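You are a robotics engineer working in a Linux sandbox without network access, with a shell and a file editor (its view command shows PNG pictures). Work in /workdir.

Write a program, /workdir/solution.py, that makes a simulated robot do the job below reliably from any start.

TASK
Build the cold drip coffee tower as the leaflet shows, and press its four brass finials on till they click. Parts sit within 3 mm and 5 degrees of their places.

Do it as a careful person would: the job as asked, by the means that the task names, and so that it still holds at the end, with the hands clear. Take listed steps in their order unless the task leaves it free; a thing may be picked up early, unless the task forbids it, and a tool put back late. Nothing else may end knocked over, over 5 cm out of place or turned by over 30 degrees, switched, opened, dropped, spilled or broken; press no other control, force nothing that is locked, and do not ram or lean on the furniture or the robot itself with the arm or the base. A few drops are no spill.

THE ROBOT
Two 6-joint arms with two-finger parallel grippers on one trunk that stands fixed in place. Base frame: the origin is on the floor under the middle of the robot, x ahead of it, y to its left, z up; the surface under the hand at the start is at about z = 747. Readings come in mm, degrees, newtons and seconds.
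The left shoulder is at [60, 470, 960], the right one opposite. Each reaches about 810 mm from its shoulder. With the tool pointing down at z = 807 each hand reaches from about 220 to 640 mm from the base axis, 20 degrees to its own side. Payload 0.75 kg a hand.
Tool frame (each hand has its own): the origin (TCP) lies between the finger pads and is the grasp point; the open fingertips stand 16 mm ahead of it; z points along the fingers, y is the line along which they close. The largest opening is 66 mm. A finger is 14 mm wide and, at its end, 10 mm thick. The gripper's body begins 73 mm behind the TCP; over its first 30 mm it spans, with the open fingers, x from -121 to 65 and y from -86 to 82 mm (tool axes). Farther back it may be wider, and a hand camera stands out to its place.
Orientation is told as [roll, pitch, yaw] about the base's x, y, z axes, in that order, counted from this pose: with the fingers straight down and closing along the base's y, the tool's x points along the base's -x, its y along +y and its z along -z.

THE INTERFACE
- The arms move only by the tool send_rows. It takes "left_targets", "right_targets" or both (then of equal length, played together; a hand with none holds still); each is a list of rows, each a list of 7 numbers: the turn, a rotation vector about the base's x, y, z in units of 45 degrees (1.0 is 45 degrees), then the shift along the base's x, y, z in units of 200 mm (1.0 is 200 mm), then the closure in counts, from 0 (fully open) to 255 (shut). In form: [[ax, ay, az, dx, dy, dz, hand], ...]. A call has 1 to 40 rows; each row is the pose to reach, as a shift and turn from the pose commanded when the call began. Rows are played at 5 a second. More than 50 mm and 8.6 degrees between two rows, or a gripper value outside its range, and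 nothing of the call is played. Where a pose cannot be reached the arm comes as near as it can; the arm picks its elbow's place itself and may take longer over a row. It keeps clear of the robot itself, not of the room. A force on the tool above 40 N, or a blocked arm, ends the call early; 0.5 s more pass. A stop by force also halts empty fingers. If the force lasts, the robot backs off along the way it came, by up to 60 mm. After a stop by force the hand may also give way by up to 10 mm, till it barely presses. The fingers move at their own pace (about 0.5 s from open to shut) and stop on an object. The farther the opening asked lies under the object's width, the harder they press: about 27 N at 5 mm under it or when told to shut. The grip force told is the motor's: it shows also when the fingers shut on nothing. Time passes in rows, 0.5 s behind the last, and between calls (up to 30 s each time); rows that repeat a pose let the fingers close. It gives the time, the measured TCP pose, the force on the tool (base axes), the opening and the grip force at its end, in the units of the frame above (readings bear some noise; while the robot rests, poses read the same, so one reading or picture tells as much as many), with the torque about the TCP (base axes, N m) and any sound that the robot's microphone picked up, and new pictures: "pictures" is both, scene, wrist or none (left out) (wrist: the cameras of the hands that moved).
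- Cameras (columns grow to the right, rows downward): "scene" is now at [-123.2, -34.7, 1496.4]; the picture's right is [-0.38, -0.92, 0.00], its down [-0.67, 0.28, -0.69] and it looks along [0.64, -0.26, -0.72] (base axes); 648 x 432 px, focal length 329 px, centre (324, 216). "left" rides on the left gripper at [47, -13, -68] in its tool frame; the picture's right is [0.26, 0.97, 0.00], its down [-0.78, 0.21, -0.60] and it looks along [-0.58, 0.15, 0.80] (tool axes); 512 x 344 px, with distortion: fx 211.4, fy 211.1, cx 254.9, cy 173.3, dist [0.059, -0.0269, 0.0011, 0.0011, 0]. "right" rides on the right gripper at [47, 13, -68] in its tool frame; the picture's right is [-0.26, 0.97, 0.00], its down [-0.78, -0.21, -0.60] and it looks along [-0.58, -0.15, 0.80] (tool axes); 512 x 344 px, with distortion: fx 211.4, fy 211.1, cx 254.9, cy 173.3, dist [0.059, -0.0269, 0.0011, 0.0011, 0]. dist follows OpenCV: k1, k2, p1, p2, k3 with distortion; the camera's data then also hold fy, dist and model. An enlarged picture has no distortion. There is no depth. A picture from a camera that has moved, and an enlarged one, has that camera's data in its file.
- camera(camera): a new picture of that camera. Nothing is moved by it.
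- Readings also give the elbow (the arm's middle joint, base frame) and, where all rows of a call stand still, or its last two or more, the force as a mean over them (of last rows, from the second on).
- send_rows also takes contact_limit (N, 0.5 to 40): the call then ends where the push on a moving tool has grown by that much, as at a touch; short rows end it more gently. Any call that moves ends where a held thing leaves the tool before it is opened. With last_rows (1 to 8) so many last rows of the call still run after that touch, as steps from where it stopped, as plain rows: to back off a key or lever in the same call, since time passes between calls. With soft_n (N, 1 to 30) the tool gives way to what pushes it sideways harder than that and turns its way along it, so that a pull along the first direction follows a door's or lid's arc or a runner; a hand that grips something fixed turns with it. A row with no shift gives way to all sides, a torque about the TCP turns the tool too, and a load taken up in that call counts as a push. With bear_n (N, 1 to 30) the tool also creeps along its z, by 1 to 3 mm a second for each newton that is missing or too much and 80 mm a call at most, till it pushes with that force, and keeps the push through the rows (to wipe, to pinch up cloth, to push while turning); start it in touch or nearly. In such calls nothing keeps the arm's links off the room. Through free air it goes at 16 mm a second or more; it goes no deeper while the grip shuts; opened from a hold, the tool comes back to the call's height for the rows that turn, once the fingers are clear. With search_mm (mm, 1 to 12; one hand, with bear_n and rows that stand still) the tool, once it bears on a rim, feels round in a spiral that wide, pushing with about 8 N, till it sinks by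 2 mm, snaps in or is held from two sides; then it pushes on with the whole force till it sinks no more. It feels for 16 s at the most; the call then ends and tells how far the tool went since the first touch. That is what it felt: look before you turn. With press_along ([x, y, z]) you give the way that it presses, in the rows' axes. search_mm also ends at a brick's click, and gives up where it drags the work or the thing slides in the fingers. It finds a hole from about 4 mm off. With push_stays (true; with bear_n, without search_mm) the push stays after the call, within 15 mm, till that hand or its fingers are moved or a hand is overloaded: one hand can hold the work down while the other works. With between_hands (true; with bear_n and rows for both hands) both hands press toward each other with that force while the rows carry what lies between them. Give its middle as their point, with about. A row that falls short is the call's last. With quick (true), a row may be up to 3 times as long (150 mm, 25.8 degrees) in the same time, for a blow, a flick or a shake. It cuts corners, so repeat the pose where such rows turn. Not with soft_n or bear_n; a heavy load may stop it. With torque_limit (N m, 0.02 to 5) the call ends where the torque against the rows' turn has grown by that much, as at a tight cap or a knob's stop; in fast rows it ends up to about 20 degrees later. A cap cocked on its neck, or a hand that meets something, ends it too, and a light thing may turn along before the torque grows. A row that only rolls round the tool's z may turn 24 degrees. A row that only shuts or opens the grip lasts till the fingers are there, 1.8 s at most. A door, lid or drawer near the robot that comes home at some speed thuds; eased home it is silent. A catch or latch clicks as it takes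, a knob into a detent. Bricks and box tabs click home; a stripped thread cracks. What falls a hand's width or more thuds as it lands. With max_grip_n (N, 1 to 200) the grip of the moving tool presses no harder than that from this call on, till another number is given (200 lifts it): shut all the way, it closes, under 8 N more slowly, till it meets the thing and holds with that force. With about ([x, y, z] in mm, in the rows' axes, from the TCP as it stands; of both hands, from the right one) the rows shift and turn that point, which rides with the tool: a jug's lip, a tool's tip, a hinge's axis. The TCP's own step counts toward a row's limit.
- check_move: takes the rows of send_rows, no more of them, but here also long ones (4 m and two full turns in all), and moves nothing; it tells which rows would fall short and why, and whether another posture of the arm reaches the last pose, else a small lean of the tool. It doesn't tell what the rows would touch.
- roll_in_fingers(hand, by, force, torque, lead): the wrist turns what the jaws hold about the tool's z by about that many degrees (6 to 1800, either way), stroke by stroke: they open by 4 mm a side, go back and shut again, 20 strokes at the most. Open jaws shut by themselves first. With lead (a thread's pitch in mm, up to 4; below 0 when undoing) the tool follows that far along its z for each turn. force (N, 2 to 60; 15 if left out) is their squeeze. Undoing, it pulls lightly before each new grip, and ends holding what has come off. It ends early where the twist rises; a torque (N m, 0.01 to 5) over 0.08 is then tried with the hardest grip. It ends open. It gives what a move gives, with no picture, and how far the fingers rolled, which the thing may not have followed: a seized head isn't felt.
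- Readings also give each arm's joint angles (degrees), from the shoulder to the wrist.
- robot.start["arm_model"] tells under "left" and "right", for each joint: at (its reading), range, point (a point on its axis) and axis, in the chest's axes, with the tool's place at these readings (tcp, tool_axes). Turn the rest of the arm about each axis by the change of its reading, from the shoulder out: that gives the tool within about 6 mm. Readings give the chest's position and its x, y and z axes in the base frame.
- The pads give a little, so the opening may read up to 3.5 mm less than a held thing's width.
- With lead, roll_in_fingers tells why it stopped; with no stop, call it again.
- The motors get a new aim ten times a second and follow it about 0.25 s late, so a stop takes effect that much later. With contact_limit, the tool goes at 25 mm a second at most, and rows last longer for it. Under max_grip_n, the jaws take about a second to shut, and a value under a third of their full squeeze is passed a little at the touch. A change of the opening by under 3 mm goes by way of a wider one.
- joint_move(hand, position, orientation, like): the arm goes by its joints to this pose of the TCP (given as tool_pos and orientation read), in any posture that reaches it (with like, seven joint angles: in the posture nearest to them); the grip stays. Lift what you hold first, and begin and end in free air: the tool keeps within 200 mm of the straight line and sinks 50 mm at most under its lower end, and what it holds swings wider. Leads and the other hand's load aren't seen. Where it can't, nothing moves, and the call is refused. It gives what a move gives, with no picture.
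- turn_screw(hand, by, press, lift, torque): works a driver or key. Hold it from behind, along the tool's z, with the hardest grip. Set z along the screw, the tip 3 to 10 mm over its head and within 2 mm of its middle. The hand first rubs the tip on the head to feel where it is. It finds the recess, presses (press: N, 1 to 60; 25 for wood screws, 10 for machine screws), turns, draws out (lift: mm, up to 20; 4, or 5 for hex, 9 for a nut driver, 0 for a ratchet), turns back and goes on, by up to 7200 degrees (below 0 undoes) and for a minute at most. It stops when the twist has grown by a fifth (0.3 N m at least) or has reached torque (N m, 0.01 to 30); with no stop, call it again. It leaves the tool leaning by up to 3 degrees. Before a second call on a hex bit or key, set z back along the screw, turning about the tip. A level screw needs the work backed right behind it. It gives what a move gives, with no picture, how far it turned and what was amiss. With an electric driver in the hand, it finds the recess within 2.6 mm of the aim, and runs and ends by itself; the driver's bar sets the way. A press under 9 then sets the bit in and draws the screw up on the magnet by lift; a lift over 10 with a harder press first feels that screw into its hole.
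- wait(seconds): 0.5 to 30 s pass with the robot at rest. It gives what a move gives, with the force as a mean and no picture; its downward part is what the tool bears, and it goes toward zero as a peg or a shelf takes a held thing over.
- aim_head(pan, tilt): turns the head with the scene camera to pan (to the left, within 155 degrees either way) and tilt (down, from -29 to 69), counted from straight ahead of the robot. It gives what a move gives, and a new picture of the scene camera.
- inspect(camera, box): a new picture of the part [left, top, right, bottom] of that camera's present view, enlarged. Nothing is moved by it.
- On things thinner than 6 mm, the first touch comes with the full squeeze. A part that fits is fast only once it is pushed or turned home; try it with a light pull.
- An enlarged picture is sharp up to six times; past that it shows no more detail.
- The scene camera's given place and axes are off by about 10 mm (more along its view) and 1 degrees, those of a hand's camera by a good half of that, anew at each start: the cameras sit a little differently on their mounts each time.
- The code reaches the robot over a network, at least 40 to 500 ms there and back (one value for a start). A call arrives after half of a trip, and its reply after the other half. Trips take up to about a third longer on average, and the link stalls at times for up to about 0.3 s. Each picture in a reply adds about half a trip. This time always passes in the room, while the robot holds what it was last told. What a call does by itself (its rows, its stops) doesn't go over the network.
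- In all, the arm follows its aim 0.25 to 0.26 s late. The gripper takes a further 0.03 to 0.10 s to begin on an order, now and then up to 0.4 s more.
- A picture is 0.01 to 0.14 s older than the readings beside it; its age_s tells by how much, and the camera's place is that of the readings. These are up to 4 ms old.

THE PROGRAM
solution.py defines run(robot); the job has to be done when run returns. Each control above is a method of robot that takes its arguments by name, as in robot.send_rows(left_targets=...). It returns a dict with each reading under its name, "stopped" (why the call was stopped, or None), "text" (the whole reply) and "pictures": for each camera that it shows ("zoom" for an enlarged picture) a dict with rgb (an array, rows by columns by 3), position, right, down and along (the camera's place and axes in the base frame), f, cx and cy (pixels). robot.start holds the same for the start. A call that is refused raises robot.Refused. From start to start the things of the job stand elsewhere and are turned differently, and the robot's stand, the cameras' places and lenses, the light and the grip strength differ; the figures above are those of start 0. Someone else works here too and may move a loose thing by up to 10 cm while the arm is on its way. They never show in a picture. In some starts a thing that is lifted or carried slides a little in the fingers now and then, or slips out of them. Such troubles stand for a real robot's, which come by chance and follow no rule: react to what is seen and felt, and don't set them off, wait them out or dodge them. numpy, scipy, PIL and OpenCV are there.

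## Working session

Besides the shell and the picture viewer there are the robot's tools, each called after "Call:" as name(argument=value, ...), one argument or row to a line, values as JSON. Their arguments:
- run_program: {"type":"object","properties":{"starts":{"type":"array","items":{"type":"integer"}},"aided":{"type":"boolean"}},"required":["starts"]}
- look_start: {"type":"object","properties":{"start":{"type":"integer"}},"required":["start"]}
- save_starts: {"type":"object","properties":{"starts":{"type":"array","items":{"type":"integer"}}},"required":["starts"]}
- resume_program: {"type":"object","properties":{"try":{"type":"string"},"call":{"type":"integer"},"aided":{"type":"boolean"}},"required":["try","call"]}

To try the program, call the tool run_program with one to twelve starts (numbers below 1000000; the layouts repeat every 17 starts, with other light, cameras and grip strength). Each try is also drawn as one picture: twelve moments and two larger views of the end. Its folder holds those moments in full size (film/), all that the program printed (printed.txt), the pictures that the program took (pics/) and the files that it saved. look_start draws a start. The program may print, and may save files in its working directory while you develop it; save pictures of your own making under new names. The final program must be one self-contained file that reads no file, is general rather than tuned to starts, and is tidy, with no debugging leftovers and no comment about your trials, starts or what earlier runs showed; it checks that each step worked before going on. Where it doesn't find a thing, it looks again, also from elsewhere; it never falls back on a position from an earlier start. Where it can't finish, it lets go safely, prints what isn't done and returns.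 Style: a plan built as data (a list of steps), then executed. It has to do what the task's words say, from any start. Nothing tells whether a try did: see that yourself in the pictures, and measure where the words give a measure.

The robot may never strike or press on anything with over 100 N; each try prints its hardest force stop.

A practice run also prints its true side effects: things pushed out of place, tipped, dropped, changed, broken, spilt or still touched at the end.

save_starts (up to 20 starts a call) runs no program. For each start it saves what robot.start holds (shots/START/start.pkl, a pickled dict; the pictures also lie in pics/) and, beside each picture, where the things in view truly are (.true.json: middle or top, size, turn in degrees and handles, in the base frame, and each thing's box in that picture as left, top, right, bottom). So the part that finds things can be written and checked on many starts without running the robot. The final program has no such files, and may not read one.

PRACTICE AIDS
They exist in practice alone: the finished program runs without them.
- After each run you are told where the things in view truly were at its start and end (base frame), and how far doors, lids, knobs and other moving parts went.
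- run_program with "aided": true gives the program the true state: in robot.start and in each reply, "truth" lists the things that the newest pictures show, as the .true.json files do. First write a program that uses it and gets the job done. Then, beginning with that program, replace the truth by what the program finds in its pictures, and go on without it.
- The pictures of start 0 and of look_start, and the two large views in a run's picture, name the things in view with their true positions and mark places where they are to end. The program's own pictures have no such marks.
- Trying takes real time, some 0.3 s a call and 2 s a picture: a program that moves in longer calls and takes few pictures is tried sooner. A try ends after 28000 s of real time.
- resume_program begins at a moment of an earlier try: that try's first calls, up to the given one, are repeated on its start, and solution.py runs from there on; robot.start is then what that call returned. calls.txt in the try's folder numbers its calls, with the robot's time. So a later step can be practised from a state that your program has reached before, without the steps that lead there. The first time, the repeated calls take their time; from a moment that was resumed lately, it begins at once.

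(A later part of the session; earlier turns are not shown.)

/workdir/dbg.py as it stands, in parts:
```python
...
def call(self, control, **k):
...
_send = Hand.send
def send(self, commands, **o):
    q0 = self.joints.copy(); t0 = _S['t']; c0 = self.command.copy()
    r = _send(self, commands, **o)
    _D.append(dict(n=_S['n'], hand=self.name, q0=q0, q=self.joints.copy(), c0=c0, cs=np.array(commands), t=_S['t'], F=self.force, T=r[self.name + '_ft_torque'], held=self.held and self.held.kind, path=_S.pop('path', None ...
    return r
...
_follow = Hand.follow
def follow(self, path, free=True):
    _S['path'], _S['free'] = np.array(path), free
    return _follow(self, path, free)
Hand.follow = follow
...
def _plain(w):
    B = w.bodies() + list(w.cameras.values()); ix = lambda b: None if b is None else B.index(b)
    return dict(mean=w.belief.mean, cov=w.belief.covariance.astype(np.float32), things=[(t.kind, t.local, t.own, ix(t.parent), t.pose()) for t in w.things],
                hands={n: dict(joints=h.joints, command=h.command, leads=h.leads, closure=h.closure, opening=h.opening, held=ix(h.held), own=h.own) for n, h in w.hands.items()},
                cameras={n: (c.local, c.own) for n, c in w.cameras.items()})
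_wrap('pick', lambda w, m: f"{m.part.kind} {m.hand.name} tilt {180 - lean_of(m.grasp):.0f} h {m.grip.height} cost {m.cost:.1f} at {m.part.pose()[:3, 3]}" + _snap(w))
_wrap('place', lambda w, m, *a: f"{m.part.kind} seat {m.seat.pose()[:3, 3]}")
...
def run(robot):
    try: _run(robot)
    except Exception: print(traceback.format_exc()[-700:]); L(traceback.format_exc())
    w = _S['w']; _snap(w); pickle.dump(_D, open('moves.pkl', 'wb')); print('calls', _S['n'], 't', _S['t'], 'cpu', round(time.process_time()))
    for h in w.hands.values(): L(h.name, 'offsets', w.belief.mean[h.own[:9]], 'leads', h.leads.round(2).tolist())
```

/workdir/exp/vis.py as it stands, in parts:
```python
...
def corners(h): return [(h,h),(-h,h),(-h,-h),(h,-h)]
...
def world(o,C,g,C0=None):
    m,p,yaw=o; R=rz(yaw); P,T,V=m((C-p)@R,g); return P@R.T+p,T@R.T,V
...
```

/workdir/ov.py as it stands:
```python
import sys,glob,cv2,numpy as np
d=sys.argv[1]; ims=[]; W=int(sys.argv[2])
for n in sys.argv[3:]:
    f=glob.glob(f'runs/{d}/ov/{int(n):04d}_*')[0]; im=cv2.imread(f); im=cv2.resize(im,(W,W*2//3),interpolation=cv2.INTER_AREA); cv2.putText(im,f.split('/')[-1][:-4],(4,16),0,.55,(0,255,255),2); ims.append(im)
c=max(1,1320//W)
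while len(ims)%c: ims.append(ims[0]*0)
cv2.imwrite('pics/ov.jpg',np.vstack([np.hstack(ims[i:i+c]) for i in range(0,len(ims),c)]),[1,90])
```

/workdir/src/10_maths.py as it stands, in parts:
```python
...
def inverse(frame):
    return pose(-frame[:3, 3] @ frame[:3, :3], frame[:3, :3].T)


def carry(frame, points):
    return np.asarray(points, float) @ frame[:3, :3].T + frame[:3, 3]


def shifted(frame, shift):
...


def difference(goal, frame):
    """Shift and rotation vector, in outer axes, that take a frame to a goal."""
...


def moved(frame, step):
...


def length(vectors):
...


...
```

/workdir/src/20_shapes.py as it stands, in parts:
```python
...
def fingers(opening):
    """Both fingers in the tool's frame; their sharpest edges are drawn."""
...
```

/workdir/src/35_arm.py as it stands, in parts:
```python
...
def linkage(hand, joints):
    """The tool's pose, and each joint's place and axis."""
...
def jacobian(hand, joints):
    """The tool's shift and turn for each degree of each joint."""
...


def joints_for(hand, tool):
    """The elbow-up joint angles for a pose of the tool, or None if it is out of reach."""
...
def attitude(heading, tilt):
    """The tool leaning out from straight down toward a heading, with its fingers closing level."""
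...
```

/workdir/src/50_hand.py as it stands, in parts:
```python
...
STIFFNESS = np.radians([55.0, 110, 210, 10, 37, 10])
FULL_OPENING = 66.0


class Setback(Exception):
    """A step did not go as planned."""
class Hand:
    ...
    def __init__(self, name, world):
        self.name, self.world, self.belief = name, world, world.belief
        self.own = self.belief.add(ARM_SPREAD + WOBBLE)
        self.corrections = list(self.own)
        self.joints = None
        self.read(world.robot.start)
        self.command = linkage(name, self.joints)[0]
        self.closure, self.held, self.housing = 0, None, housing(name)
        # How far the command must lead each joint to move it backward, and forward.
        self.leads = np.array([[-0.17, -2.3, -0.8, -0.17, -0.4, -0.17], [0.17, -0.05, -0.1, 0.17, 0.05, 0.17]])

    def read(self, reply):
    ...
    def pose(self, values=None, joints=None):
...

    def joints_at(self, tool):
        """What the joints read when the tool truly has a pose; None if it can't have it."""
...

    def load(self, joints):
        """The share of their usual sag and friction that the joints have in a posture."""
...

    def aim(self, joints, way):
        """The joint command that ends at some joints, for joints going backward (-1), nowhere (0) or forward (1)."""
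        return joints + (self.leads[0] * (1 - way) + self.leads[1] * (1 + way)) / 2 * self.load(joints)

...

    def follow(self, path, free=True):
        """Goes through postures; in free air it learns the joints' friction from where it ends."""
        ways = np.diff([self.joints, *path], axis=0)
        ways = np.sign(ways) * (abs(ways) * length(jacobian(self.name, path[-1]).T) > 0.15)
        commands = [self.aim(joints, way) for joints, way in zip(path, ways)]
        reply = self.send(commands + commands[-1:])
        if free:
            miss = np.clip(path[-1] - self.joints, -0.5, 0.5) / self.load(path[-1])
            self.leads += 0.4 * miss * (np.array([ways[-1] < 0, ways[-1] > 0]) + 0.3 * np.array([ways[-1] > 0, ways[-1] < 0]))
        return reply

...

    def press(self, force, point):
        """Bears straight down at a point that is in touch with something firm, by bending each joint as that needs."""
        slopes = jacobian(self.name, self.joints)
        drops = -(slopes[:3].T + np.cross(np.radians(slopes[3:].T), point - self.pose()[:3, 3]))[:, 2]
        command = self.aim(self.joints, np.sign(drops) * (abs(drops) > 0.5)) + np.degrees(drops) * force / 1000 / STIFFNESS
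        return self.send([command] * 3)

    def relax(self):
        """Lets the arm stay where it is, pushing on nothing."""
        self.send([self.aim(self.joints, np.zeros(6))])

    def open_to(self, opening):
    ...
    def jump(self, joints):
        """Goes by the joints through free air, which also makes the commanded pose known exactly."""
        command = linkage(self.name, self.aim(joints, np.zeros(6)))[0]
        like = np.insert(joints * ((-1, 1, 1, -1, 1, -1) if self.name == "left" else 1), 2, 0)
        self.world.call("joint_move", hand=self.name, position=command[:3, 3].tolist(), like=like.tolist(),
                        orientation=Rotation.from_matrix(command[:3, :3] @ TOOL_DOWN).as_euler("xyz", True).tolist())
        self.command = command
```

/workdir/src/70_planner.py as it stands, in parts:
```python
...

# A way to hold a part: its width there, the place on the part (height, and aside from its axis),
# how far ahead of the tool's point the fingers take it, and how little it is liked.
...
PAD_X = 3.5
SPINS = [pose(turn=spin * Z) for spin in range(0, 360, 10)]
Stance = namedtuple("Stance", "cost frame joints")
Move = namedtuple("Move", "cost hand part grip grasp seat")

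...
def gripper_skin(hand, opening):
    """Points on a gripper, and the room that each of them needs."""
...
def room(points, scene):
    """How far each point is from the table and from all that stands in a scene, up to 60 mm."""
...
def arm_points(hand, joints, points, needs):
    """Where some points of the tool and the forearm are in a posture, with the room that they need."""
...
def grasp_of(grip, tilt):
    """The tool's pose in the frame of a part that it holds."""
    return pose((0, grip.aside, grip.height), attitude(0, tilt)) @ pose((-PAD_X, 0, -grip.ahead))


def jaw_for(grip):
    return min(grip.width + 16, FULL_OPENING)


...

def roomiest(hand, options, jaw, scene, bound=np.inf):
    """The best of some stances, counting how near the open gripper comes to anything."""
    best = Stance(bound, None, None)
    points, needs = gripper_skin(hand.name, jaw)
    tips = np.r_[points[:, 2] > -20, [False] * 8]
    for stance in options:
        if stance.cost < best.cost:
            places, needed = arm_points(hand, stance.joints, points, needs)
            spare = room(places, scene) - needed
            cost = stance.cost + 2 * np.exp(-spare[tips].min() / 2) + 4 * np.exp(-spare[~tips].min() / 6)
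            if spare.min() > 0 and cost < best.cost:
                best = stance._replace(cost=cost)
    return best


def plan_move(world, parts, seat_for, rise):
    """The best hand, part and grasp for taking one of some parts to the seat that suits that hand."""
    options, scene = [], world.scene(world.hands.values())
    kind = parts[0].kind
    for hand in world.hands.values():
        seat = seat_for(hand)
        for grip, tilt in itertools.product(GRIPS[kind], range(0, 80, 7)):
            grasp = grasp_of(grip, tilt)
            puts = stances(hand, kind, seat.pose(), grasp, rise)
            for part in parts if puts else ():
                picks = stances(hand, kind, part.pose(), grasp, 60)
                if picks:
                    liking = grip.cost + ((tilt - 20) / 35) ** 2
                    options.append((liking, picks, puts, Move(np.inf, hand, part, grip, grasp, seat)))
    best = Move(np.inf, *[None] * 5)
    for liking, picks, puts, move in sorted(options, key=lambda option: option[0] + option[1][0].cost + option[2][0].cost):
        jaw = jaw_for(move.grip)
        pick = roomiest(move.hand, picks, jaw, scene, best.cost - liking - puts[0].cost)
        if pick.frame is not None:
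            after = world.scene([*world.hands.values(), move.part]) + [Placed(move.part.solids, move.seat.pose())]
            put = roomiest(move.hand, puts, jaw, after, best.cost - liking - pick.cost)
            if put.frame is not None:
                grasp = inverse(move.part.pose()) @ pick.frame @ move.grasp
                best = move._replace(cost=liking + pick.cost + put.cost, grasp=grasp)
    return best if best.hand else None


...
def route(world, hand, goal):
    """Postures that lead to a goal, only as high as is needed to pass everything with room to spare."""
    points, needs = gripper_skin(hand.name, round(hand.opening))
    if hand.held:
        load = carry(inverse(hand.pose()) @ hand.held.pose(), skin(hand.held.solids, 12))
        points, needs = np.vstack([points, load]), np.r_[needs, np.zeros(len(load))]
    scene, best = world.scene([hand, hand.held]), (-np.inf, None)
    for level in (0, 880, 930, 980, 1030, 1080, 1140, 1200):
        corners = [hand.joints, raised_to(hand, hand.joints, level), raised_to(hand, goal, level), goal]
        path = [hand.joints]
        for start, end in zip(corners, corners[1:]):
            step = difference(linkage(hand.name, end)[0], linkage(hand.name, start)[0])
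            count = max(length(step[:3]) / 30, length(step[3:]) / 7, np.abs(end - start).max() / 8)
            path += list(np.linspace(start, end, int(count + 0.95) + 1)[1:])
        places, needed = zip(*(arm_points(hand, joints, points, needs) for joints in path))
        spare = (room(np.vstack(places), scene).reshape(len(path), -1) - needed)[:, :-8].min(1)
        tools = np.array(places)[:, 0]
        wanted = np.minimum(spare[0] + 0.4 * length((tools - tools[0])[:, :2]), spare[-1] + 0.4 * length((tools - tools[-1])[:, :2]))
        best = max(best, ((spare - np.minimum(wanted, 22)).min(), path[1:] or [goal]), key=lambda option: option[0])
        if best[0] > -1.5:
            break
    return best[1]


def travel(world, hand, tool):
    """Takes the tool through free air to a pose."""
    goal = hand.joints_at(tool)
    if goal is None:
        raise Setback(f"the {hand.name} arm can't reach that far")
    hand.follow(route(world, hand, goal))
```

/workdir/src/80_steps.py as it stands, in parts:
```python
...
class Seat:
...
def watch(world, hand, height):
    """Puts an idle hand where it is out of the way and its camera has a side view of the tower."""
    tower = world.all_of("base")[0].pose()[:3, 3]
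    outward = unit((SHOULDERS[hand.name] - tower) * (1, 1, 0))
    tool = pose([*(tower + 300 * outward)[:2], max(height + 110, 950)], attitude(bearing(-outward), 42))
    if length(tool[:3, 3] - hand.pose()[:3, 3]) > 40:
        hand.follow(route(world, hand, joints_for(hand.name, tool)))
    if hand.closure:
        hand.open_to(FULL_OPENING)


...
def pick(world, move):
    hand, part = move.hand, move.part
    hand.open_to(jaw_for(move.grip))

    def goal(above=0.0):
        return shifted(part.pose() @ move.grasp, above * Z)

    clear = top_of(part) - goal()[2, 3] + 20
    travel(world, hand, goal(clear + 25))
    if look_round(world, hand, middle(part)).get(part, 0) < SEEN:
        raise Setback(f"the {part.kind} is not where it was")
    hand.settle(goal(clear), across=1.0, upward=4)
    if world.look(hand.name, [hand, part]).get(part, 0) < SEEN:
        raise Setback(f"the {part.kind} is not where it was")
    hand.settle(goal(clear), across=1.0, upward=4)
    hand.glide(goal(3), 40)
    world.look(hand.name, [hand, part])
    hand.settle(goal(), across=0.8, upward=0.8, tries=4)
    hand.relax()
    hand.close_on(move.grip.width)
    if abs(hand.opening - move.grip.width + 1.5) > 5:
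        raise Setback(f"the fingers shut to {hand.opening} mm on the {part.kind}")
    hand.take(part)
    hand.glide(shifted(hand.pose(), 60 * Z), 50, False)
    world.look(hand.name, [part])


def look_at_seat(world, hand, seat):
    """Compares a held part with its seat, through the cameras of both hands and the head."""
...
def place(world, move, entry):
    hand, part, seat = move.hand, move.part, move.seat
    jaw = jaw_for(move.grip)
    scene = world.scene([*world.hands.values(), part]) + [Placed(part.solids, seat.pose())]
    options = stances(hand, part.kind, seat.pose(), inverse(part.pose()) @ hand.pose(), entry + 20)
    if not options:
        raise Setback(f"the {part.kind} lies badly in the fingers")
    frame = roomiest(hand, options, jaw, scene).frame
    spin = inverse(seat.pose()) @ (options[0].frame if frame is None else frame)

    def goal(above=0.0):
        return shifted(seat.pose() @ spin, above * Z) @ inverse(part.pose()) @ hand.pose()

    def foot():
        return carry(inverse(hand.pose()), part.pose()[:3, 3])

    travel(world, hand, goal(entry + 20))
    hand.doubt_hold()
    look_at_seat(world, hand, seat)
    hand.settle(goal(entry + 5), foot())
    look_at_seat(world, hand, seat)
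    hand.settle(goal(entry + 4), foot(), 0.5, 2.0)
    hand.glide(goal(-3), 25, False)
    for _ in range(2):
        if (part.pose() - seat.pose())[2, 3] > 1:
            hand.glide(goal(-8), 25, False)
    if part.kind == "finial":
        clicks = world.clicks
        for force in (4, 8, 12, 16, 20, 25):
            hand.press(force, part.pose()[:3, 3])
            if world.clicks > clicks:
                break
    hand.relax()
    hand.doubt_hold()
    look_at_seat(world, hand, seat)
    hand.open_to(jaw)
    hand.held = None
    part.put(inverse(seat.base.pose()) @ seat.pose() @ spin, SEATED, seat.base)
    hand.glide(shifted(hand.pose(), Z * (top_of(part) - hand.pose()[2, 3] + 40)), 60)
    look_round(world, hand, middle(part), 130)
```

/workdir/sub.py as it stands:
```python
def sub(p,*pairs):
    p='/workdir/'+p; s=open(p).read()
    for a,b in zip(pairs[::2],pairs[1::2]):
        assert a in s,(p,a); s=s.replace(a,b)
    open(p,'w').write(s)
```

```bash
cd /workdir
python3 - <<'E'
from sub import sub
import re
p='/workdir/src/50_hand.py'; s=open(p).read()
a=s.index('    def aim(self'); b=s.index('    def press(self')
s=s[:a]+'''    def aim(self, joints, ways=0):
        """The joint command that ends at some joints, for joints going backward (-1), nowhere (0) or forward (1)."""
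        return joints + (self.sag + self.friction * ways) * self.load(joints)

    def send(self, commands, stride=FINE_STRIDE, **options):
        """Plays joint commands in rows no longer than a stride; long rows scatter, so the last ones are held."""
        poses = [self.command]
        for command in commands:
            last, step = poses[-1], difference(linkage(self.name, command)[0], poses[-1])
            count = int(max(length(step[:3]) / stride, length(step[3:]) / 8)) + 1
            poses += [moved(last, step * (row + 1) / count) for row in range(count)]
        poses += poses[-1:] * 3
        for first in range(1, len(poses), 40):
            steps = [difference(goal, self.command) for goal in poses[first:first + 40]]
            reply = self.play(steps, **options)
            self.command = moved(self.command, steps[-1])
            if reply["stopped"]:
                self.command = linkage(self.name, self.aim(self.joints))[0]
                raise Setback(f"the {self.name} arm was stopped: {reply['stopped']}")
        return reply

    def play(self, steps, **options):
        rows = [[*(step[3:] / 45).tolist(), *(step[:3] / 200).tolist(), self.closure] for step in steps]
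        return self.world.call("send_rows", **{self.name + "_targets": rows}, **options)

    def follow(self, path, stride=FINE_STRIDE, free=True):
        """Goes through postures; in free air it learns the joints' sag and friction from where it ends."""
        leverage, anchor, commands = length(jacobian(self.name, path[-1]).T), self.joints, []
        self.ways = 0.5 * np.sign(self.ways)
        for joints in path:
            moving = abs(joints - anchor) * leverage > 0.25
            self.ways, anchor = np.where(moving, np.sign(joints - anchor), self.ways), np.where(moving, joints, anchor)
            commands.append(self.aim(joints, self.ways))
        self.send(commands, stride)
        if free:
            miss = np.clip(path[-1] - self.joints, -0.6, 0.6) / self.load(path[-1]) * (abs(self.ways) == 1)
            self.sag = self.sag + 0.45 * miss
            self.friction = np.clip(self.friction + 0.15 * miss * self.ways, 0.6 * FRICTION, 1.6 * FRICTION)

    def reach(self, tool):
        joints = self.joints_at(tool)
        if joints is None:
            raise Setback(f"the {self.name} arm can't reach that far")
        return joints

    def glide(self, goal, speed=35, free=True):
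        """Takes the tool straight to a pose, at a speed in mm a second."""
        start = self.pose()
        step = difference(goal, start)
        count = int(max(length(step[:3]), 4 * length(step[3:])) / speed * 5) + 1
        path = [self.reach(moved(start, step * (row + 1) / count)) for row in range(count)]
        self.follow(path, max(FINE_STRIDE, speed / 4), free)

    def slopes_at(self, point):
        """The shift of a point that rides with the tool, and the tool's turn, for each degree of each joint."""
        slopes = jacobian(self.name, self.joints)
        slopes[:3] += np.cross(np.radians(slopes[3:].T), point - self.pose()[:3, 3]).T
        return slopes

    def settle(self, goal, point=(0, 0, 0), across=0.5, upward=2.0, tries=5):
        """Nudges the tool till a point that rides with it is where it would be with the tool at a goal.

        The wrist makes up for small reversals of the shoulder and elbow, which their friction would spoil.
        """
        for _ in range(tries):
            miss = carry(goal, point) - carry(self.pose(), point)
            if length(miss[:2]) < across and abs(miss[2]) < upward and length(difference(goal, self.pose())[3:]) < 1.2:
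                return
            step, still = self.reach(goal) - self.joints, np.zeros(6, bool)
            slopes = self.slopes_at(carry(self.pose(), point)) / np.array([0.2, 0.2, upward, 0.8, 0.8, 0.8])[:, None]
            wanted = slopes @ step
            for _ in range(2):
                still |= (step * self.ways < 0) & (abs(step) < (0, 0.5, 0.6, 0, 0, 0))
                trial = np.linalg.lstsq(slopes * ~still, wanted, rcond=None)[0]
                step = trial if length(slopes @ trial - wanted) < 1 else step
            count = int(length(miss) / 5) + 1
            self.follow(list(self.joints + np.linspace(0, step, count + 1)[1:]))

'''+s[b:]
open(p,'w').write(s)
sub('src/50_hand.py','''        # How far the command must lead each joint to move it backward, and forward.
        self.leads = np.array([[-0.17, -2.3, -0.8, -0.17, -0.4, -0.17], [0.17, -0.05, -0.1, 0.17, 0.05, 0.17]])
''','''        self.sag, self.friction, self.ways = SAG, FRICTION, np.zeros(6)
''','FULL_OPENING = 66.0\n','''SAG = np.array([0, -1.2, -0.55, 0, -0.1, 0])
FRICTION = np.array([0.11, 1.0, 0.36, 0.12, 0.17, 0.12])
FINE_STRIDE, FULL_OPENING = 8.0, 66.0
''','self.aim(joints, np.zeros(6))','self.aim(joints)','''        slopes = jacobian(self.name, self.joints)
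        drops = -(slopes[:3].T + np.cross(np.radians(slopes[3:].T), point - self.pose()[:3, 3]))[:, 2]
''','''        drops = -self.slopes_at(point)[2]
''','return self.send([command] * 3)','self.send([command])','self.send([self.aim(self.joints, np.zeros(6))])','self.ways = np.zeros(6)\n        self.send([self.aim(self.joints)])')
p='/workdir/src/70_planner.py'; s=open(p).read()
a=s.index('# A way to hold'); b=s.index('PAD_X = ')
s=s[:a]+'''# A way to hold a part: its width there, the height on it that the fingertips reach down to, how far aside from
# its axis, how far ahead of the tool's point the fingers take it, and how little it is liked.
Grip = namedtuple("Grip", "width floor aside ahead cost")
GRIPS = {
    "carafe": [Grip(58, 20, 0, 6, 0), Grip(44, 56, 0, 12, 2)],
    "long pillar": [Grip(17, 68, 0, 6, 0), Grip(17, 81, 0, 8, 0.5), Grip(19, 97, 0, 10, 1.5)],
    "short pillar": [Grip(17, 36, 0, 6, 0), Grip(17, 44, 0, 9, 0.5), Grip(19, 57, 0, 10, 1.5)],
    "plate": [Grip(42, -3, side, 7, 0) for side in (-42, 42)],
    "chamber": [Grip(44, 59, 0, 9, 0), Grip(56, 47, 0, 12, 1.5)],
    "filter": [Grip(12.6, 36, 0, 10, 0), Grip(12.6, 40, 0, 12, 1)],
    "finial": [Grip(17.4, 3, 0, 11, 0)],
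    "jar": [Grip(58, 68, 0, 6, 0), Grip(58, 77, 0, 8, 0.5)],
    "lid": [Grip(22, 15.5, 0, 11, 0)],
    "needle": [Grip(17, 93, 0, 9, 0)],
}
'''+s[b:]
open(p,'w').write(s)
sub('src/70_planner.py','''    return pose((0, grip.aside, grip.height), attitude(0, tilt)) @ pose((-PAD_X, 0, -grip.ahead))


def jaw_for(grip):
    return min(grip.width + 16, FULL_OPENING)
''','''    grasp = pose((0, grip.aside, 0), attitude(0, tilt)) @ pose((-PAD_X, 0, -grip.ahead))
    return shifted(grasp, Z * (grip.floor - carry(grasp, fingers(0)[0].corners[:4])[:, 2].min()))
''','Stance = namedtuple("Stance", "cost frame joints")','Stance = namedtuple("Stance", "cost frame joints jaw", defaults=[None] * 3)','hand part grip grasp seat"','hand part grip grasp jaw seat"',
'''def roomiest(hand, options, jaw, scene, bound=np.inf):
    """The best of some stances, counting how near the open gripper comes to anything."""
    best = Stance(bound, None, None)
    points, needs = gripper_skin(hand.name, jaw)
    tips = np.r_[points[:, 2] > -20, [False] * 8]
    for stance in options:
        if stance.cost < best.cost:
            places, needed = arm_points(hand, stance.joints, points, needs)
            spare = room(places, scene) - needed
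            cost = stance.cost + 2 * np.exp(-spare[tips].min() / 2) + 4 * np.exp(-spare[~tips].min() / 6)
            if spare.min() > 0 and cost < best.cost:
                best = stance._replace(cost=cost)
    return best
''','''def roomiest(hand, options, grip, scene, bound=np.inf):
    """The best of some stances, with the opening for it, counting how near the gripper comes to anything."""
    best = Stance(bound)
    for gap, dislike in ((16, 0), (7, 1.5)):
        jaw = min(grip.width + gap, FULL_OPENING)
        points, needs = gripper_skin(hand.name, jaw)
        tips = np.r_[points[:, 2] > -20, [False] * 8]
        for stance in options:
            if stance.cost + dislike < best.cost:
                places, needed = arm_points(hand, stance.joints, points, needs)
                spare = room(places, scene) - needed
                cost = stance.cost + dislike + 2 * np.exp(-spare[tips].min() / 2) + 4 * np.exp(-spare[~tips].min() / 6)
                if spare.min() > 0 and cost < best.cost:
                    best = stance._replace(cost=cost, jaw=jaw)
    return best
''','Move(np.inf, hand, part, grip, grasp, seat)','Move(np.inf, hand, part, grip, grasp, None, seat)','Move(np.inf, *[None] * 5)','Move(np.inf, *[None] * 6)','''        jaw = jaw_for(move.grip)
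''','','picks, jaw, scene','picks, move.grip, scene','puts, jaw, after','puts, move.grip, after','put.cost, grasp=grasp)','put.cost, grasp=grasp, jaw=pick.jaw)',
'''    goal = hand.joints_at(tool)
    if goal is None:
        raise Setback(f"the {hand.name} arm can't reach that far")
    hand.follow(route(world, hand, goal))''','''    hand.follow(route(world, hand, hand.reach(tool)), 45)''',
'''        if best[0] > -1.5:
            break
    return best[1]''','''        if best[0] > -1.5:
            break
    before = best[1][-2] if len(best[1]) > 1 else hand.joints
    return best[1][:-1] + [before + share * (goal - before) for share in (0.55, 0.85, 1)]''')
sub('src/80_steps.py','hand.open_to(jaw_for(move.grip))','hand.open_to(move.jaw)','''    jaw = jaw_for(move.grip)
''','','''    frame = roomiest(hand, options, jaw, scene).frame
    spin = inverse(seat.pose()) @ (options[0].frame if frame is None else frame)''','''    stance = roomiest(hand, options, move.grip, scene)
    if stance.frame is None:
        stance = options[0]._replace(jaw=min(move.grip.width + 7, FULL_OPENING))
    spin = inverse(seat.pose()) @ stance.frame''','hand.open_to(jaw)','hand.open_to(stance.jaw)','joints_for(hand.name, tool)))','joints_for(hand.name, tool)), 45)',
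'''    hand.settle(goal(entry + 5), foot())
    look_at_seat(world, hand, seat)
    hand.settle(goal(entry + 4), foot(), 0.5, 2.0)
    hand.glide(goal(-3), 25, False)''','''    hand.settle(goal(entry + 8), foot(), 1.0, 3.0)
    look_at_seat(world, hand, seat)
    hand.settle(goal(entry + 3.5), foot(), 0.5, 2.0)
    hand.glide(goal(-3), 15 + entry / 4, False)''','hand.glide(goal(3), 40)','hand.glide(goal(4))','    hand.glide(shifted(hand.pose(), 60 * Z), 50, False)\n','    hand.glide(shifted(hand.pose(), 60 * Z), 35, False)\n','+ 40)), 60)','+ 40)))')
sub('dbg.py',"h {m.grip.height}","h {m.grip.floor}","leads=h.leads,","sag=h.sag, friction=h.friction,",", leads=self.leads.copy()",", ways=self.ways.copy(), sag=self.sag.copy()","'leads', h.leads.round(2).tolist()","'sag', h.sag.round(2).tolist(), h.friction.round(2).tolist()","def send(self, commands, **o):","def send(self, commands, *a, **o):","_send(self, commands, **o)","_send(self, commands, *a, **o)","def follow(self, path, free=True):","def follow(self, path, stride=FINE_STRIDE, free=True):","_follow(self, path, free)","_follow(self, path, stride, free)")
sub('../tmp/e.py','m.grip.height','m.grip.floor')
E
python3 /tmp/e.py 17 22 > /tmp/o1 2>&1 & python3 -m cProfile -s tottime /tmp/e.py 26 2>&1 | head -22 | cut -c1-420 >/tmp/o2 ; wait; cat /tmp/o1 /tmp/o2
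```

```text
17 41 caraf:r7/20/3.5 long :r21/81/1.5 long :r21/81/1.5 long :r21/81/1.5 long :r14/81/1.4 plate:r14/-3/1.0 chamb:r14/59/1.7 filte:r0/36/4.0 short:r21/36/1.7 short:r14/44/1.6 short:r14/44/1.6 short:r14/36/1.3 plate:l35/-3/2.8 finia:r42/3/2.8 finia:l49/3/5.6 finia:l42/3/3.2 finia:l21/3/2.6 jar:r14/77/1.6 lid:r14/15.5/2.3 needl:r21/93/0.8
22 19 caraf:r21/20/4.5 long :r42/81/2.3 long :r35/81/1.8 long :r35/81/1.9 long :r42/81/2.8 plate:l7/-3/0.6 chamb:r28/59/2.2 filte:NONE short:r42/44/3.4 short:r35/36/1.8 short:r28/36/1.2 short:r21/36/1.2 plate:l7/-3/0.8 finia:l28/3/1.8 finia:l21/3/2.0 finia:l14/3/1.8 finia:l7/3/2.0 jar:r35/68/3.3 lid:l28/15.5/2.1 needl:r56/93/2.1
         512372 function calls (497769 primitive calls) in 3.344 seconds

   Ordered by: internal time

   ncalls  tottime  percall  cumtime  percall filename:lineno(function)
    64/61    0.834    0.013    0.845    0.014 {built-in method _imp.create_dynamic}
      716    0.822    0.001    0.822    0.001 {method 'read' of '_io.BufferedReader' objects}
      363    0.388    0.001    0.388    0.001 {built-in method marshal.loads}
    64/27    0.191    0.003    2.165    0.080 {built-in method _imp.exec_dynamic}
       51    0.183    0.004    0.183    0.004 {built-in method builtins.compile}
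    392/1    0.047    0.000    3.346    3.346 {built-in method builtins.exec}
        9    0.035    0.004    0.038    0.004 20_shapes.py:78(__init__)
     2396    0.025    0.000    0.025    0.000 {method 'split' of 'str' objects}
  595/557    0.023    0.000    0.107    0.000 {built-in method builtins.__build_class__}
     2038    0.023    0.000    0.023    0.000 {built-in method posix.stat}
      716    0.018    0.000    0.018    0.000 {built-in method _io.open_code}
      246    0.016    0.000    0.016    0.000 {built-in method builtins.eval}
        4    0.013    0.003    0.030    0.007 _codata.py:1993(parse_constants_2002to2014)
     7245    0.013    0.000    0.013    0.000 {method 'replace' of 'str' objects}
     8686    0.012    0.000    0.013    0.000 {method 'join' of 'str' objects}
      363    0.011    0.000    0.400    0.001 <frozen importlib._bootstrap_external>:779(_compile_bytecode)
  697/111    0.011    0.000    0.030    0.000 _parser.py:511(_parse)
```

```bash
cd /workdir; ls; wc -l src/*.py dbg.py; cat build.sh
```

```text
__pycache__
build.sh
dbg.py
dev.py
exp
mont.py
ov.py
pics
runs
shots
solution.py
src
start0
sub.py
   77 src/10_maths.py
  196 src/20_shapes.py
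  134 src/30_view.py
   51 src/35_arm.py
  127 src/40_belief.py
   81 src/45_find.py
  176 src/50_hand.py
  122 src/60_world.py
   62 src/65_survey.py
  182 src/70_planner.py
  136 src/80_steps.py
   48 src/90_plan.py
   96 dbg.py
 1488 total
#!/bin/bash
# build.sh [extra files]: dev build; build.sh final: clean build
cd /workdir
if [ "$1" = final ]; then cat src/[0-9]*.py > solution.py; else cat src/[0-9]*.py dbg.py "$@" > solution.py; fi
python3 -m py_compile solution.py && wc -l solution.py
```

```bash
cd /workdir; cat src/00*.py src/10_maths.py src/20_shapes.py
```

```text
"""Builds the cold drip coffee tower with two soft arms, guided by the head and hand cameras.

Lengths are in mm and angles in degrees. Poses are 4 x 4 matrices.
"""
import functools
import itertools
from collections import namedtuple

import cv2
import numpy as np
from scipy.spatial import ConvexHull
from scipy.spatial.transform import Rotation

TABLE = 747.0
HANDS = ("left", "right")
X, Y, Z = np.eye(3)


# ---------------------------------------------------------------- poses

def rotation(vector):
    return cv2.Rodrigues(np.radians(np.asarray(vector, float)))[0]


def turn_of(matrix):
    return np.degrees(Rotation.from_matrix(matrix[:3, :3]).as_rotvec())


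def pose(position=(0, 0, 0), turn=(0, 0, 0)):
    """The pose at a position, turned by a rotation vector or a matrix."""
    result = np.eye(4)
    result[:3, :3] = turn if np.ndim(turn) == 2 else rotation(turn)
    result[:3, 3] = position
    return result


def inverse(frame):
    return pose(-frame[:3, 3] @ frame[:3, :3], frame[:3, :3].T)


def carry(frame, points):
    return np.asarray(points, float) @ frame[:3, :3].T + frame[:3, 3]


def shifted(frame, shift):
    return pose(frame[:3, 3] + shift, frame[:3, :3])


def difference(goal, frame):
    """Shift and rotation vector, in outer axes, that take a frame to a goal."""
    return np.r_[goal[:3, 3] - frame[:3, 3], turn_of(goal[:3, :3] @ frame[:3, :3].T)]


def moved(frame, step):
    return pose(frame[:3, 3] + step[:3], rotation(step[3:]) @ frame[:3, :3])


def length(vectors):
    return np.linalg.norm(vectors, axis=-1)


def unit(vectors):
    return vectors / np.maximum(length(vectors), 1e-9)[..., None]


def bearing(vector):
    return np.degrees(np.arctan2(vector[1], vector[0]))


def lean_of(frame):
    return np.degrees(np.arccos(np.clip(frame[2, 2], -1, 1)))


def grid(*axes):
    return np.stack(np.meshgrid(*axes, indexing="ij"), -1).reshape(-1, len(axes))


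# ---------------------------------------------------------------- shapes

# The colour of each material, facing up and facing sideways, counted from the table's colour:
# brightness, red over green and green over blue, all logarithmic.
COLOURS = {
    "unknown": [(0.1, 0.12, -0.03), (0.1, 0.12, -0.03)],
    "table": [(0.0, 0.0, 0.0), (0.0, 0.0, 0.0)],
    "walnut": [(-0.08, 0.41, 0.07), (-0.75, 0.36, 0.12)],
    "beech": [(0.10, 0.38, 0.23), (-0.26, 0.43, 0.33)],
    "pine": [(0.45, 0.25, 0.13), (0.0, 0.25, 0.14)],
    "brass": [(0.19, 0.34, 0.58), (-0.40, 0.41, 0.65)],
    "glass": [(0.30, 0.06, -0.05), (0.32, 0.05, -0.06)],
    "band": [(-0.45, -0.33, 0.19), (-0.47, -0.33, 0.19)],
    "blue": [(0.10, -0.05, -0.17), (0.15, -0.05, -0.16)],
    "white": [(0.66, 0.16, -0.04), (0.30, 0.15, -0.03)],
    "red": [(-0.15, 0.82, -0.04), (-0.75, 0.90, 0.07)],
    "black": [(-0.75, 0.15, -0.06), (-0.90, 0.15, -0.06)],
}
MATERIALS = list(COLOURS)
PALETTE = np.array(list(COLOURS.values()))


class Turned:
    """A solid of revolution, from its outline as (radius, height) points with the solid on the left."""

    def __init__(self, material, *outline, at=(0, 0), bore=-np.inf):
        self.material, self.bore = MATERIALS.index(material), bore
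        self.at = np.array([*at, 0.0])
        self.outline = np.array(outline, float)
        self.r, self.z = self.outline[:-1].T
        self.dr, dz = np.diff(self.outline, axis=0).T
        self.dz = np.where(dz == 0, 0.01, dz)
        self.facing = -self.dr / np.hypot(self.dr, self.dz)
        self.radius, self.top = self.outline.max(0)
        self.bottom = self.outline[:, 1].min()
        self.corners = self.at + grid((-self.radius, self.radius), (-self.radius, self.radius), (self.bottom, self.top))

    def hit(self, eye, rays):
        """How far each ray goes to the surface, and how much the surface faces up there."""
        eye = eye - self.at
        slope = self.dr / self.dz
        radius = self.r + slope * (eye[2] - self.z)
        growth = slope * rays[:, 2:]
        a = (rays[:, :2] ** 2).sum(1)[:, None] - growth ** 2
        b = (rays[:, :2] @ eye[:2])[:, None] - radius * growth
        square = b * b - a * (eye[:2] @ eye[:2] - radius ** 2)
        root = np.sqrt(np.maximum(square, 0))
        reach = (np.stack([-root, root]) - b) / np.where(a == 0, 1e-9, a)
        share = (eye[2] + reach * rays[:, 2:] - self.z) / self.dz
        reach = np.where((square > 0) & (share >= 0) & (share <= 1) & (reach > 0), reach, np.inf).min(0)
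        return reach.min(1), self.facing[reach.argmin(1)]

    def distance(self, points):
        """Roughly how far points are outside the solid, taken as a stack of cylinders."""
        radius, height = length(points[:, :2] - self.at[:2])[:, None], points[:, 2:]
        gaps = np.maximum(radius - self.r - np.maximum(self.dr, 0), np.maximum(self.z - height, height - self.z - self.dz))
        return np.maximum(np.where(self.dz > 0.1, gaps, np.inf).min(1), self.bore - radius[:, 0])

    def edges(self, eye, step):
        """Points and directions along the rims, and along the outline as seen from the eye."""
        eye = eye - self.at
        facing = np.arctan2(eye[1], eye[0])
        for radius, height in self.outline[self.outline[:, 0] > 0]:
            angle = facing + np.linspace(0, 2 * np.pi, int(np.clip(6.3 * radius / step, 8, 48)), endpoint=False)
            out = np.stack([np.cos(angle), np.sin(angle), 0 * angle], 1)
            yield self.at + radius * out + height * Z, np.cross(Z, out)
        for r, z, dr, dz in zip(self.r, self.z, self.dr, self.dz):
            cosine = (r + dr / dz * (eye[2] - z)) / (length(eye[:2]) + 1e-9)
            if abs(cosine) < 1 and dz > 0.4 * step:
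                for angle in facing + np.arccos(cosine) * np.array([1, -1]):
                    out = np.array([np.cos(angle), np.sin(angle), 0])
                    yield line(self.at + r * out + z * Z, self.at + (r + dr) * out + (z + dz) * Z, step)


class Hull:
    """A convex solid, from its corners; round holes (x, y, radius) may pass through it along z."""

    def __init__(self, material, corners, holes=(), lines=()):
        self.material = MATERIALS.index(material)
        self.corners = np.array(corners, float)
        self.planes = np.unique(ConvexHull(self.corners).equations.round(6), axis=0)
        self.holes = holes
        self.lines = np.array(lines, float)

    def hit(self, eye, rays):
        rate = rays @ self.planes[:, :3].T
        reach = -(self.planes[:, :3] @ eye + self.planes[:, 3]) / np.where(rate == 0, 1e-9, rate)
        entries = np.where(rate < 0, reach, -np.inf)
        entry = np.maximum(entries.max(1), 0)
        solid = (entry > 0) & (entry < np.where(rate >= 0, reach, np.inf).min(1))
        for x, y, radius in self.holes:
            solid &= length(eye[:2] + entry[:, None] * rays[:, :2] - (x, y)) > radius
        return np.where(solid, entry, np.inf), self.planes[entries.argmax(1), 2]

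    def distance(self, points):
        gaps = (points @ self.planes[:, :3].T + self.planes[:, 3]).max(1)
        for x, y, radius in self.holes:
            gaps = np.maximum(gaps, radius - length(points[:, :2] - (x, y)))
        return gaps

    def edges(self, eye, step):
        return [line(start, end, step) for start, end in self.lines]


def line(start, end, step):
    count = int(np.clip(length(end - start) / step, 1, 20))
    share = (np.arange(count) + 0.7) / (count + 0.4)
    return start + share[:, None] * (end - start), np.tile(unit(end - start), (count, 1))


def block(material, xs, ys, zs, holes=(), plain=False):
    corners = grid(xs, ys, zs)
    lines = [(a, b) for a, b in itertools.combinations(corners, 2) if (a != b).sum() == 1 and not plain]
    return Hull(material, corners, holes, lines)


def board(material, half, bottom, top, bevel, holes=()):
    """A square board with a bevel round its top."""
    rings = [np.array([(x, y, z) for x, y in ((r, r), (-r, r), (-r, -r), (r, -r))])
             for r, z in ((half, bottom), (half, top - bevel), (half - bevel, top))]
    lines = [pair for ring in rings[:2] for pair in zip(ring, np.roll(ring, 1, 0))] + list(zip(*rings[:2]))
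    return Hull(material, np.vstack(rings), holes, lines)


@functools.lru_cache(maxsize=64)
def fingers(opening):
    """Both fingers in the tool's frame; their sharpest edges are drawn."""
    solids = []
    for side in (-1, 1):
        tip_1, tip_2, tip_3, tip_4, low_1, low_2, bend_1, bend_2, *rear = (np.array([
            (8.6, 0.1, 16), (-1.4, 0.1, 16), (8.6, 1.2, 16), (-1.4, 1.2, 16), (-23, 6, -45), (-23, 20, -45),
            (16.8, 4.1, -25), (16.8, 19.5, -25), (30, 6, -48), (30, 22, -48), (-25, 8, -73), (-25, 22, -73),
            (30, 8, -73), (30, 22, -73)]) + Y * opening / 2) * (1, side, 1)
        solids += [Hull("black", [tip_1, tip_2, tip_3, tip_4, low_1, low_2, bend_1, bend_2],
                        lines=[(tip_1, tip_2), (tip_2, low_1), (tip_3, bend_2), (tip_1, bend_1)]),
                   Hull("black", [low_1, low_2, bend_1, bend_2, *rear])]
    return solids


def housing(hand):
    """The gripper behind its fingers: the rail, the wrist, the camera in use and the bracket opposite."""
    aside = -13 if hand == "left" else 13
    return [block("black", *sides, plain=True) for sides in (
        ((-20, 20), (-86, 86), (-100, -73)), ((-35, 35), (-45, 45), (-215, -100)),
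        ((30, 65), (aside - 12, aside + 12), (-95, -66)), ((-121, -20), (-25, 25), (-125, -73)))]


def pin(bottom, top, at=(0, 0)):
    return Turned("brass", (3.6, bottom), (3.6, top - 0.8), (2.9, top), (0, top), at=at)


def pillar(height, top):
    return [Turned("beech", (0, 0), (8.5, 0), (8.5, height - 8), (9.5, height - 8), (9.5, height), (0, height)),
            pin(height, top)]


PINS = [(48, 48), (-48, 48), (-48, -48), (48, -48)]
BASE_TOP, LONG, SHORT, PLATE = 20.3, 106.0, 66.0, 10.0
SHAPES = {
    "base": [board("walnut", 75, 4, BASE_TOP, 2), block("black", (-73, 73), (-73, 73), (0, 4), plain=True),
             Turned("brass", (35, BASE_TOP), (35, 24.3), (31.3, 24.3), (31.3, BASE_TOP)),
             *[pin(BASE_TOP, 36.2, at) for at in PINS]],
    "plate": [block("walnut", (-63, 63), (-63, 63), (0, PLATE), [(0, 0, 22.7)] + [(*at, 4.8) for at in PINS]),
              Turned("walnut", (22.7, PLATE), (22.7, 0)),
              *[Turned("black", (4.8, PLATE), (4.8, 0), at=at) for at in PINS]],
    "long pillar": pillar(LONG, 132),
    "short pillar": pillar(SHORT, 85),
    "carafe": [Turned("glass", (0, 0), (29, 0), (29, 33)), Turned("band", (29.2, 33), (29.2, 42.3)),
               Turned("glass", (29, 42.3), (29, 48), (22, 56), (22, 65), (0, 65))],
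    "chamber": [Turned("glass", (0, 0), (5, 0), (5, 12), (22, 18.8), (22, 44.5), bore=20),
                Turned("brass", (22, 44.5), (28, 44.5), (28, 55.9), (22, 55.9), bore=20),
                Turned("glass", (22, 55.9), (22, 74), (0, 74), bore=20)],
    "filter": [Turned("white", (0, 0), (18, 0), (18, 4.7), (2.4, 4.7), (2.4, 33.3), (6.3, 33.3), (6.3, 47), (0, 47))],
    "jar": [Turned("blue", (0, 34), (29, 34), (29, 92), (0, 92))],
    "lid": [Turned("walnut", (0, 0), (25, 0), (25, 7), (29, 7), (29, 13), (11, 13), (11, 26), (5, 26)),
            Turned("black", (5, 26), (3.5, 24), (3.5, 0))],
    "needle": [Turned("brass", (0, 0), (2.5, 0), (2.5, 94.5)),
               Turned("red", (0, 94.5), (8.5, 94.5), (8.5, 107.6), (0, 107.6))],
    "finial": [Turned("brass", (0, 0), (8.7, 0), (8.7, 10), (8.1, 14), (6.5, 17.3), (3.8, 19.9), (0, 20.9))],
    "rack": [block("pine", (-100, 100), (-45, 45), (0, 10))],
    "stand": [block("pine", (-131, 38), (-36, 36), (0, 60), [(-92, 0, 23)]),
              Turned("beech", (23, 60), (23, 0), at=(-92, 0)), block("pine", (38, 80), (-18, 18), (0, 39))],
    "rails": [block("pine", (low, low + 10), (-155, 155), (0, 14), plain=True) for low in (-40, 30)],
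    "leaflet": [Hull("white", [(x, y, z) for x in (-212, 212) for y, z in ((0, 0), (135, 265), (150, 0))],
                     lines=[((-212, 0, 0), (212, 0, 0)), ((-212, 0, 0), (-212, 90, 177)), ((212, 0, 0), (212, 90, 177))])],
}

# Things that are laid out together, each with its place in the group.
GROUPS = {
    "rails": [("rails", (0, 0, 0)), ("plate", (0, -80, 14)), ("plate", (0, 80, 14))],
    "rack": [("rack", (0, 0, 0))] + [(kind, (x, y, 10)) for kind, y in (("long pillar", 26), ("short pillar", -26))
                                     for x in (-75, -25, 25, 75)],
    "stand": [("stand", (0, 0, 0)), ("jar", (0, 0, 26)), ("needle", (62, 0, 5))],
}

cat: 'src/00*.py': No such file or directory
```

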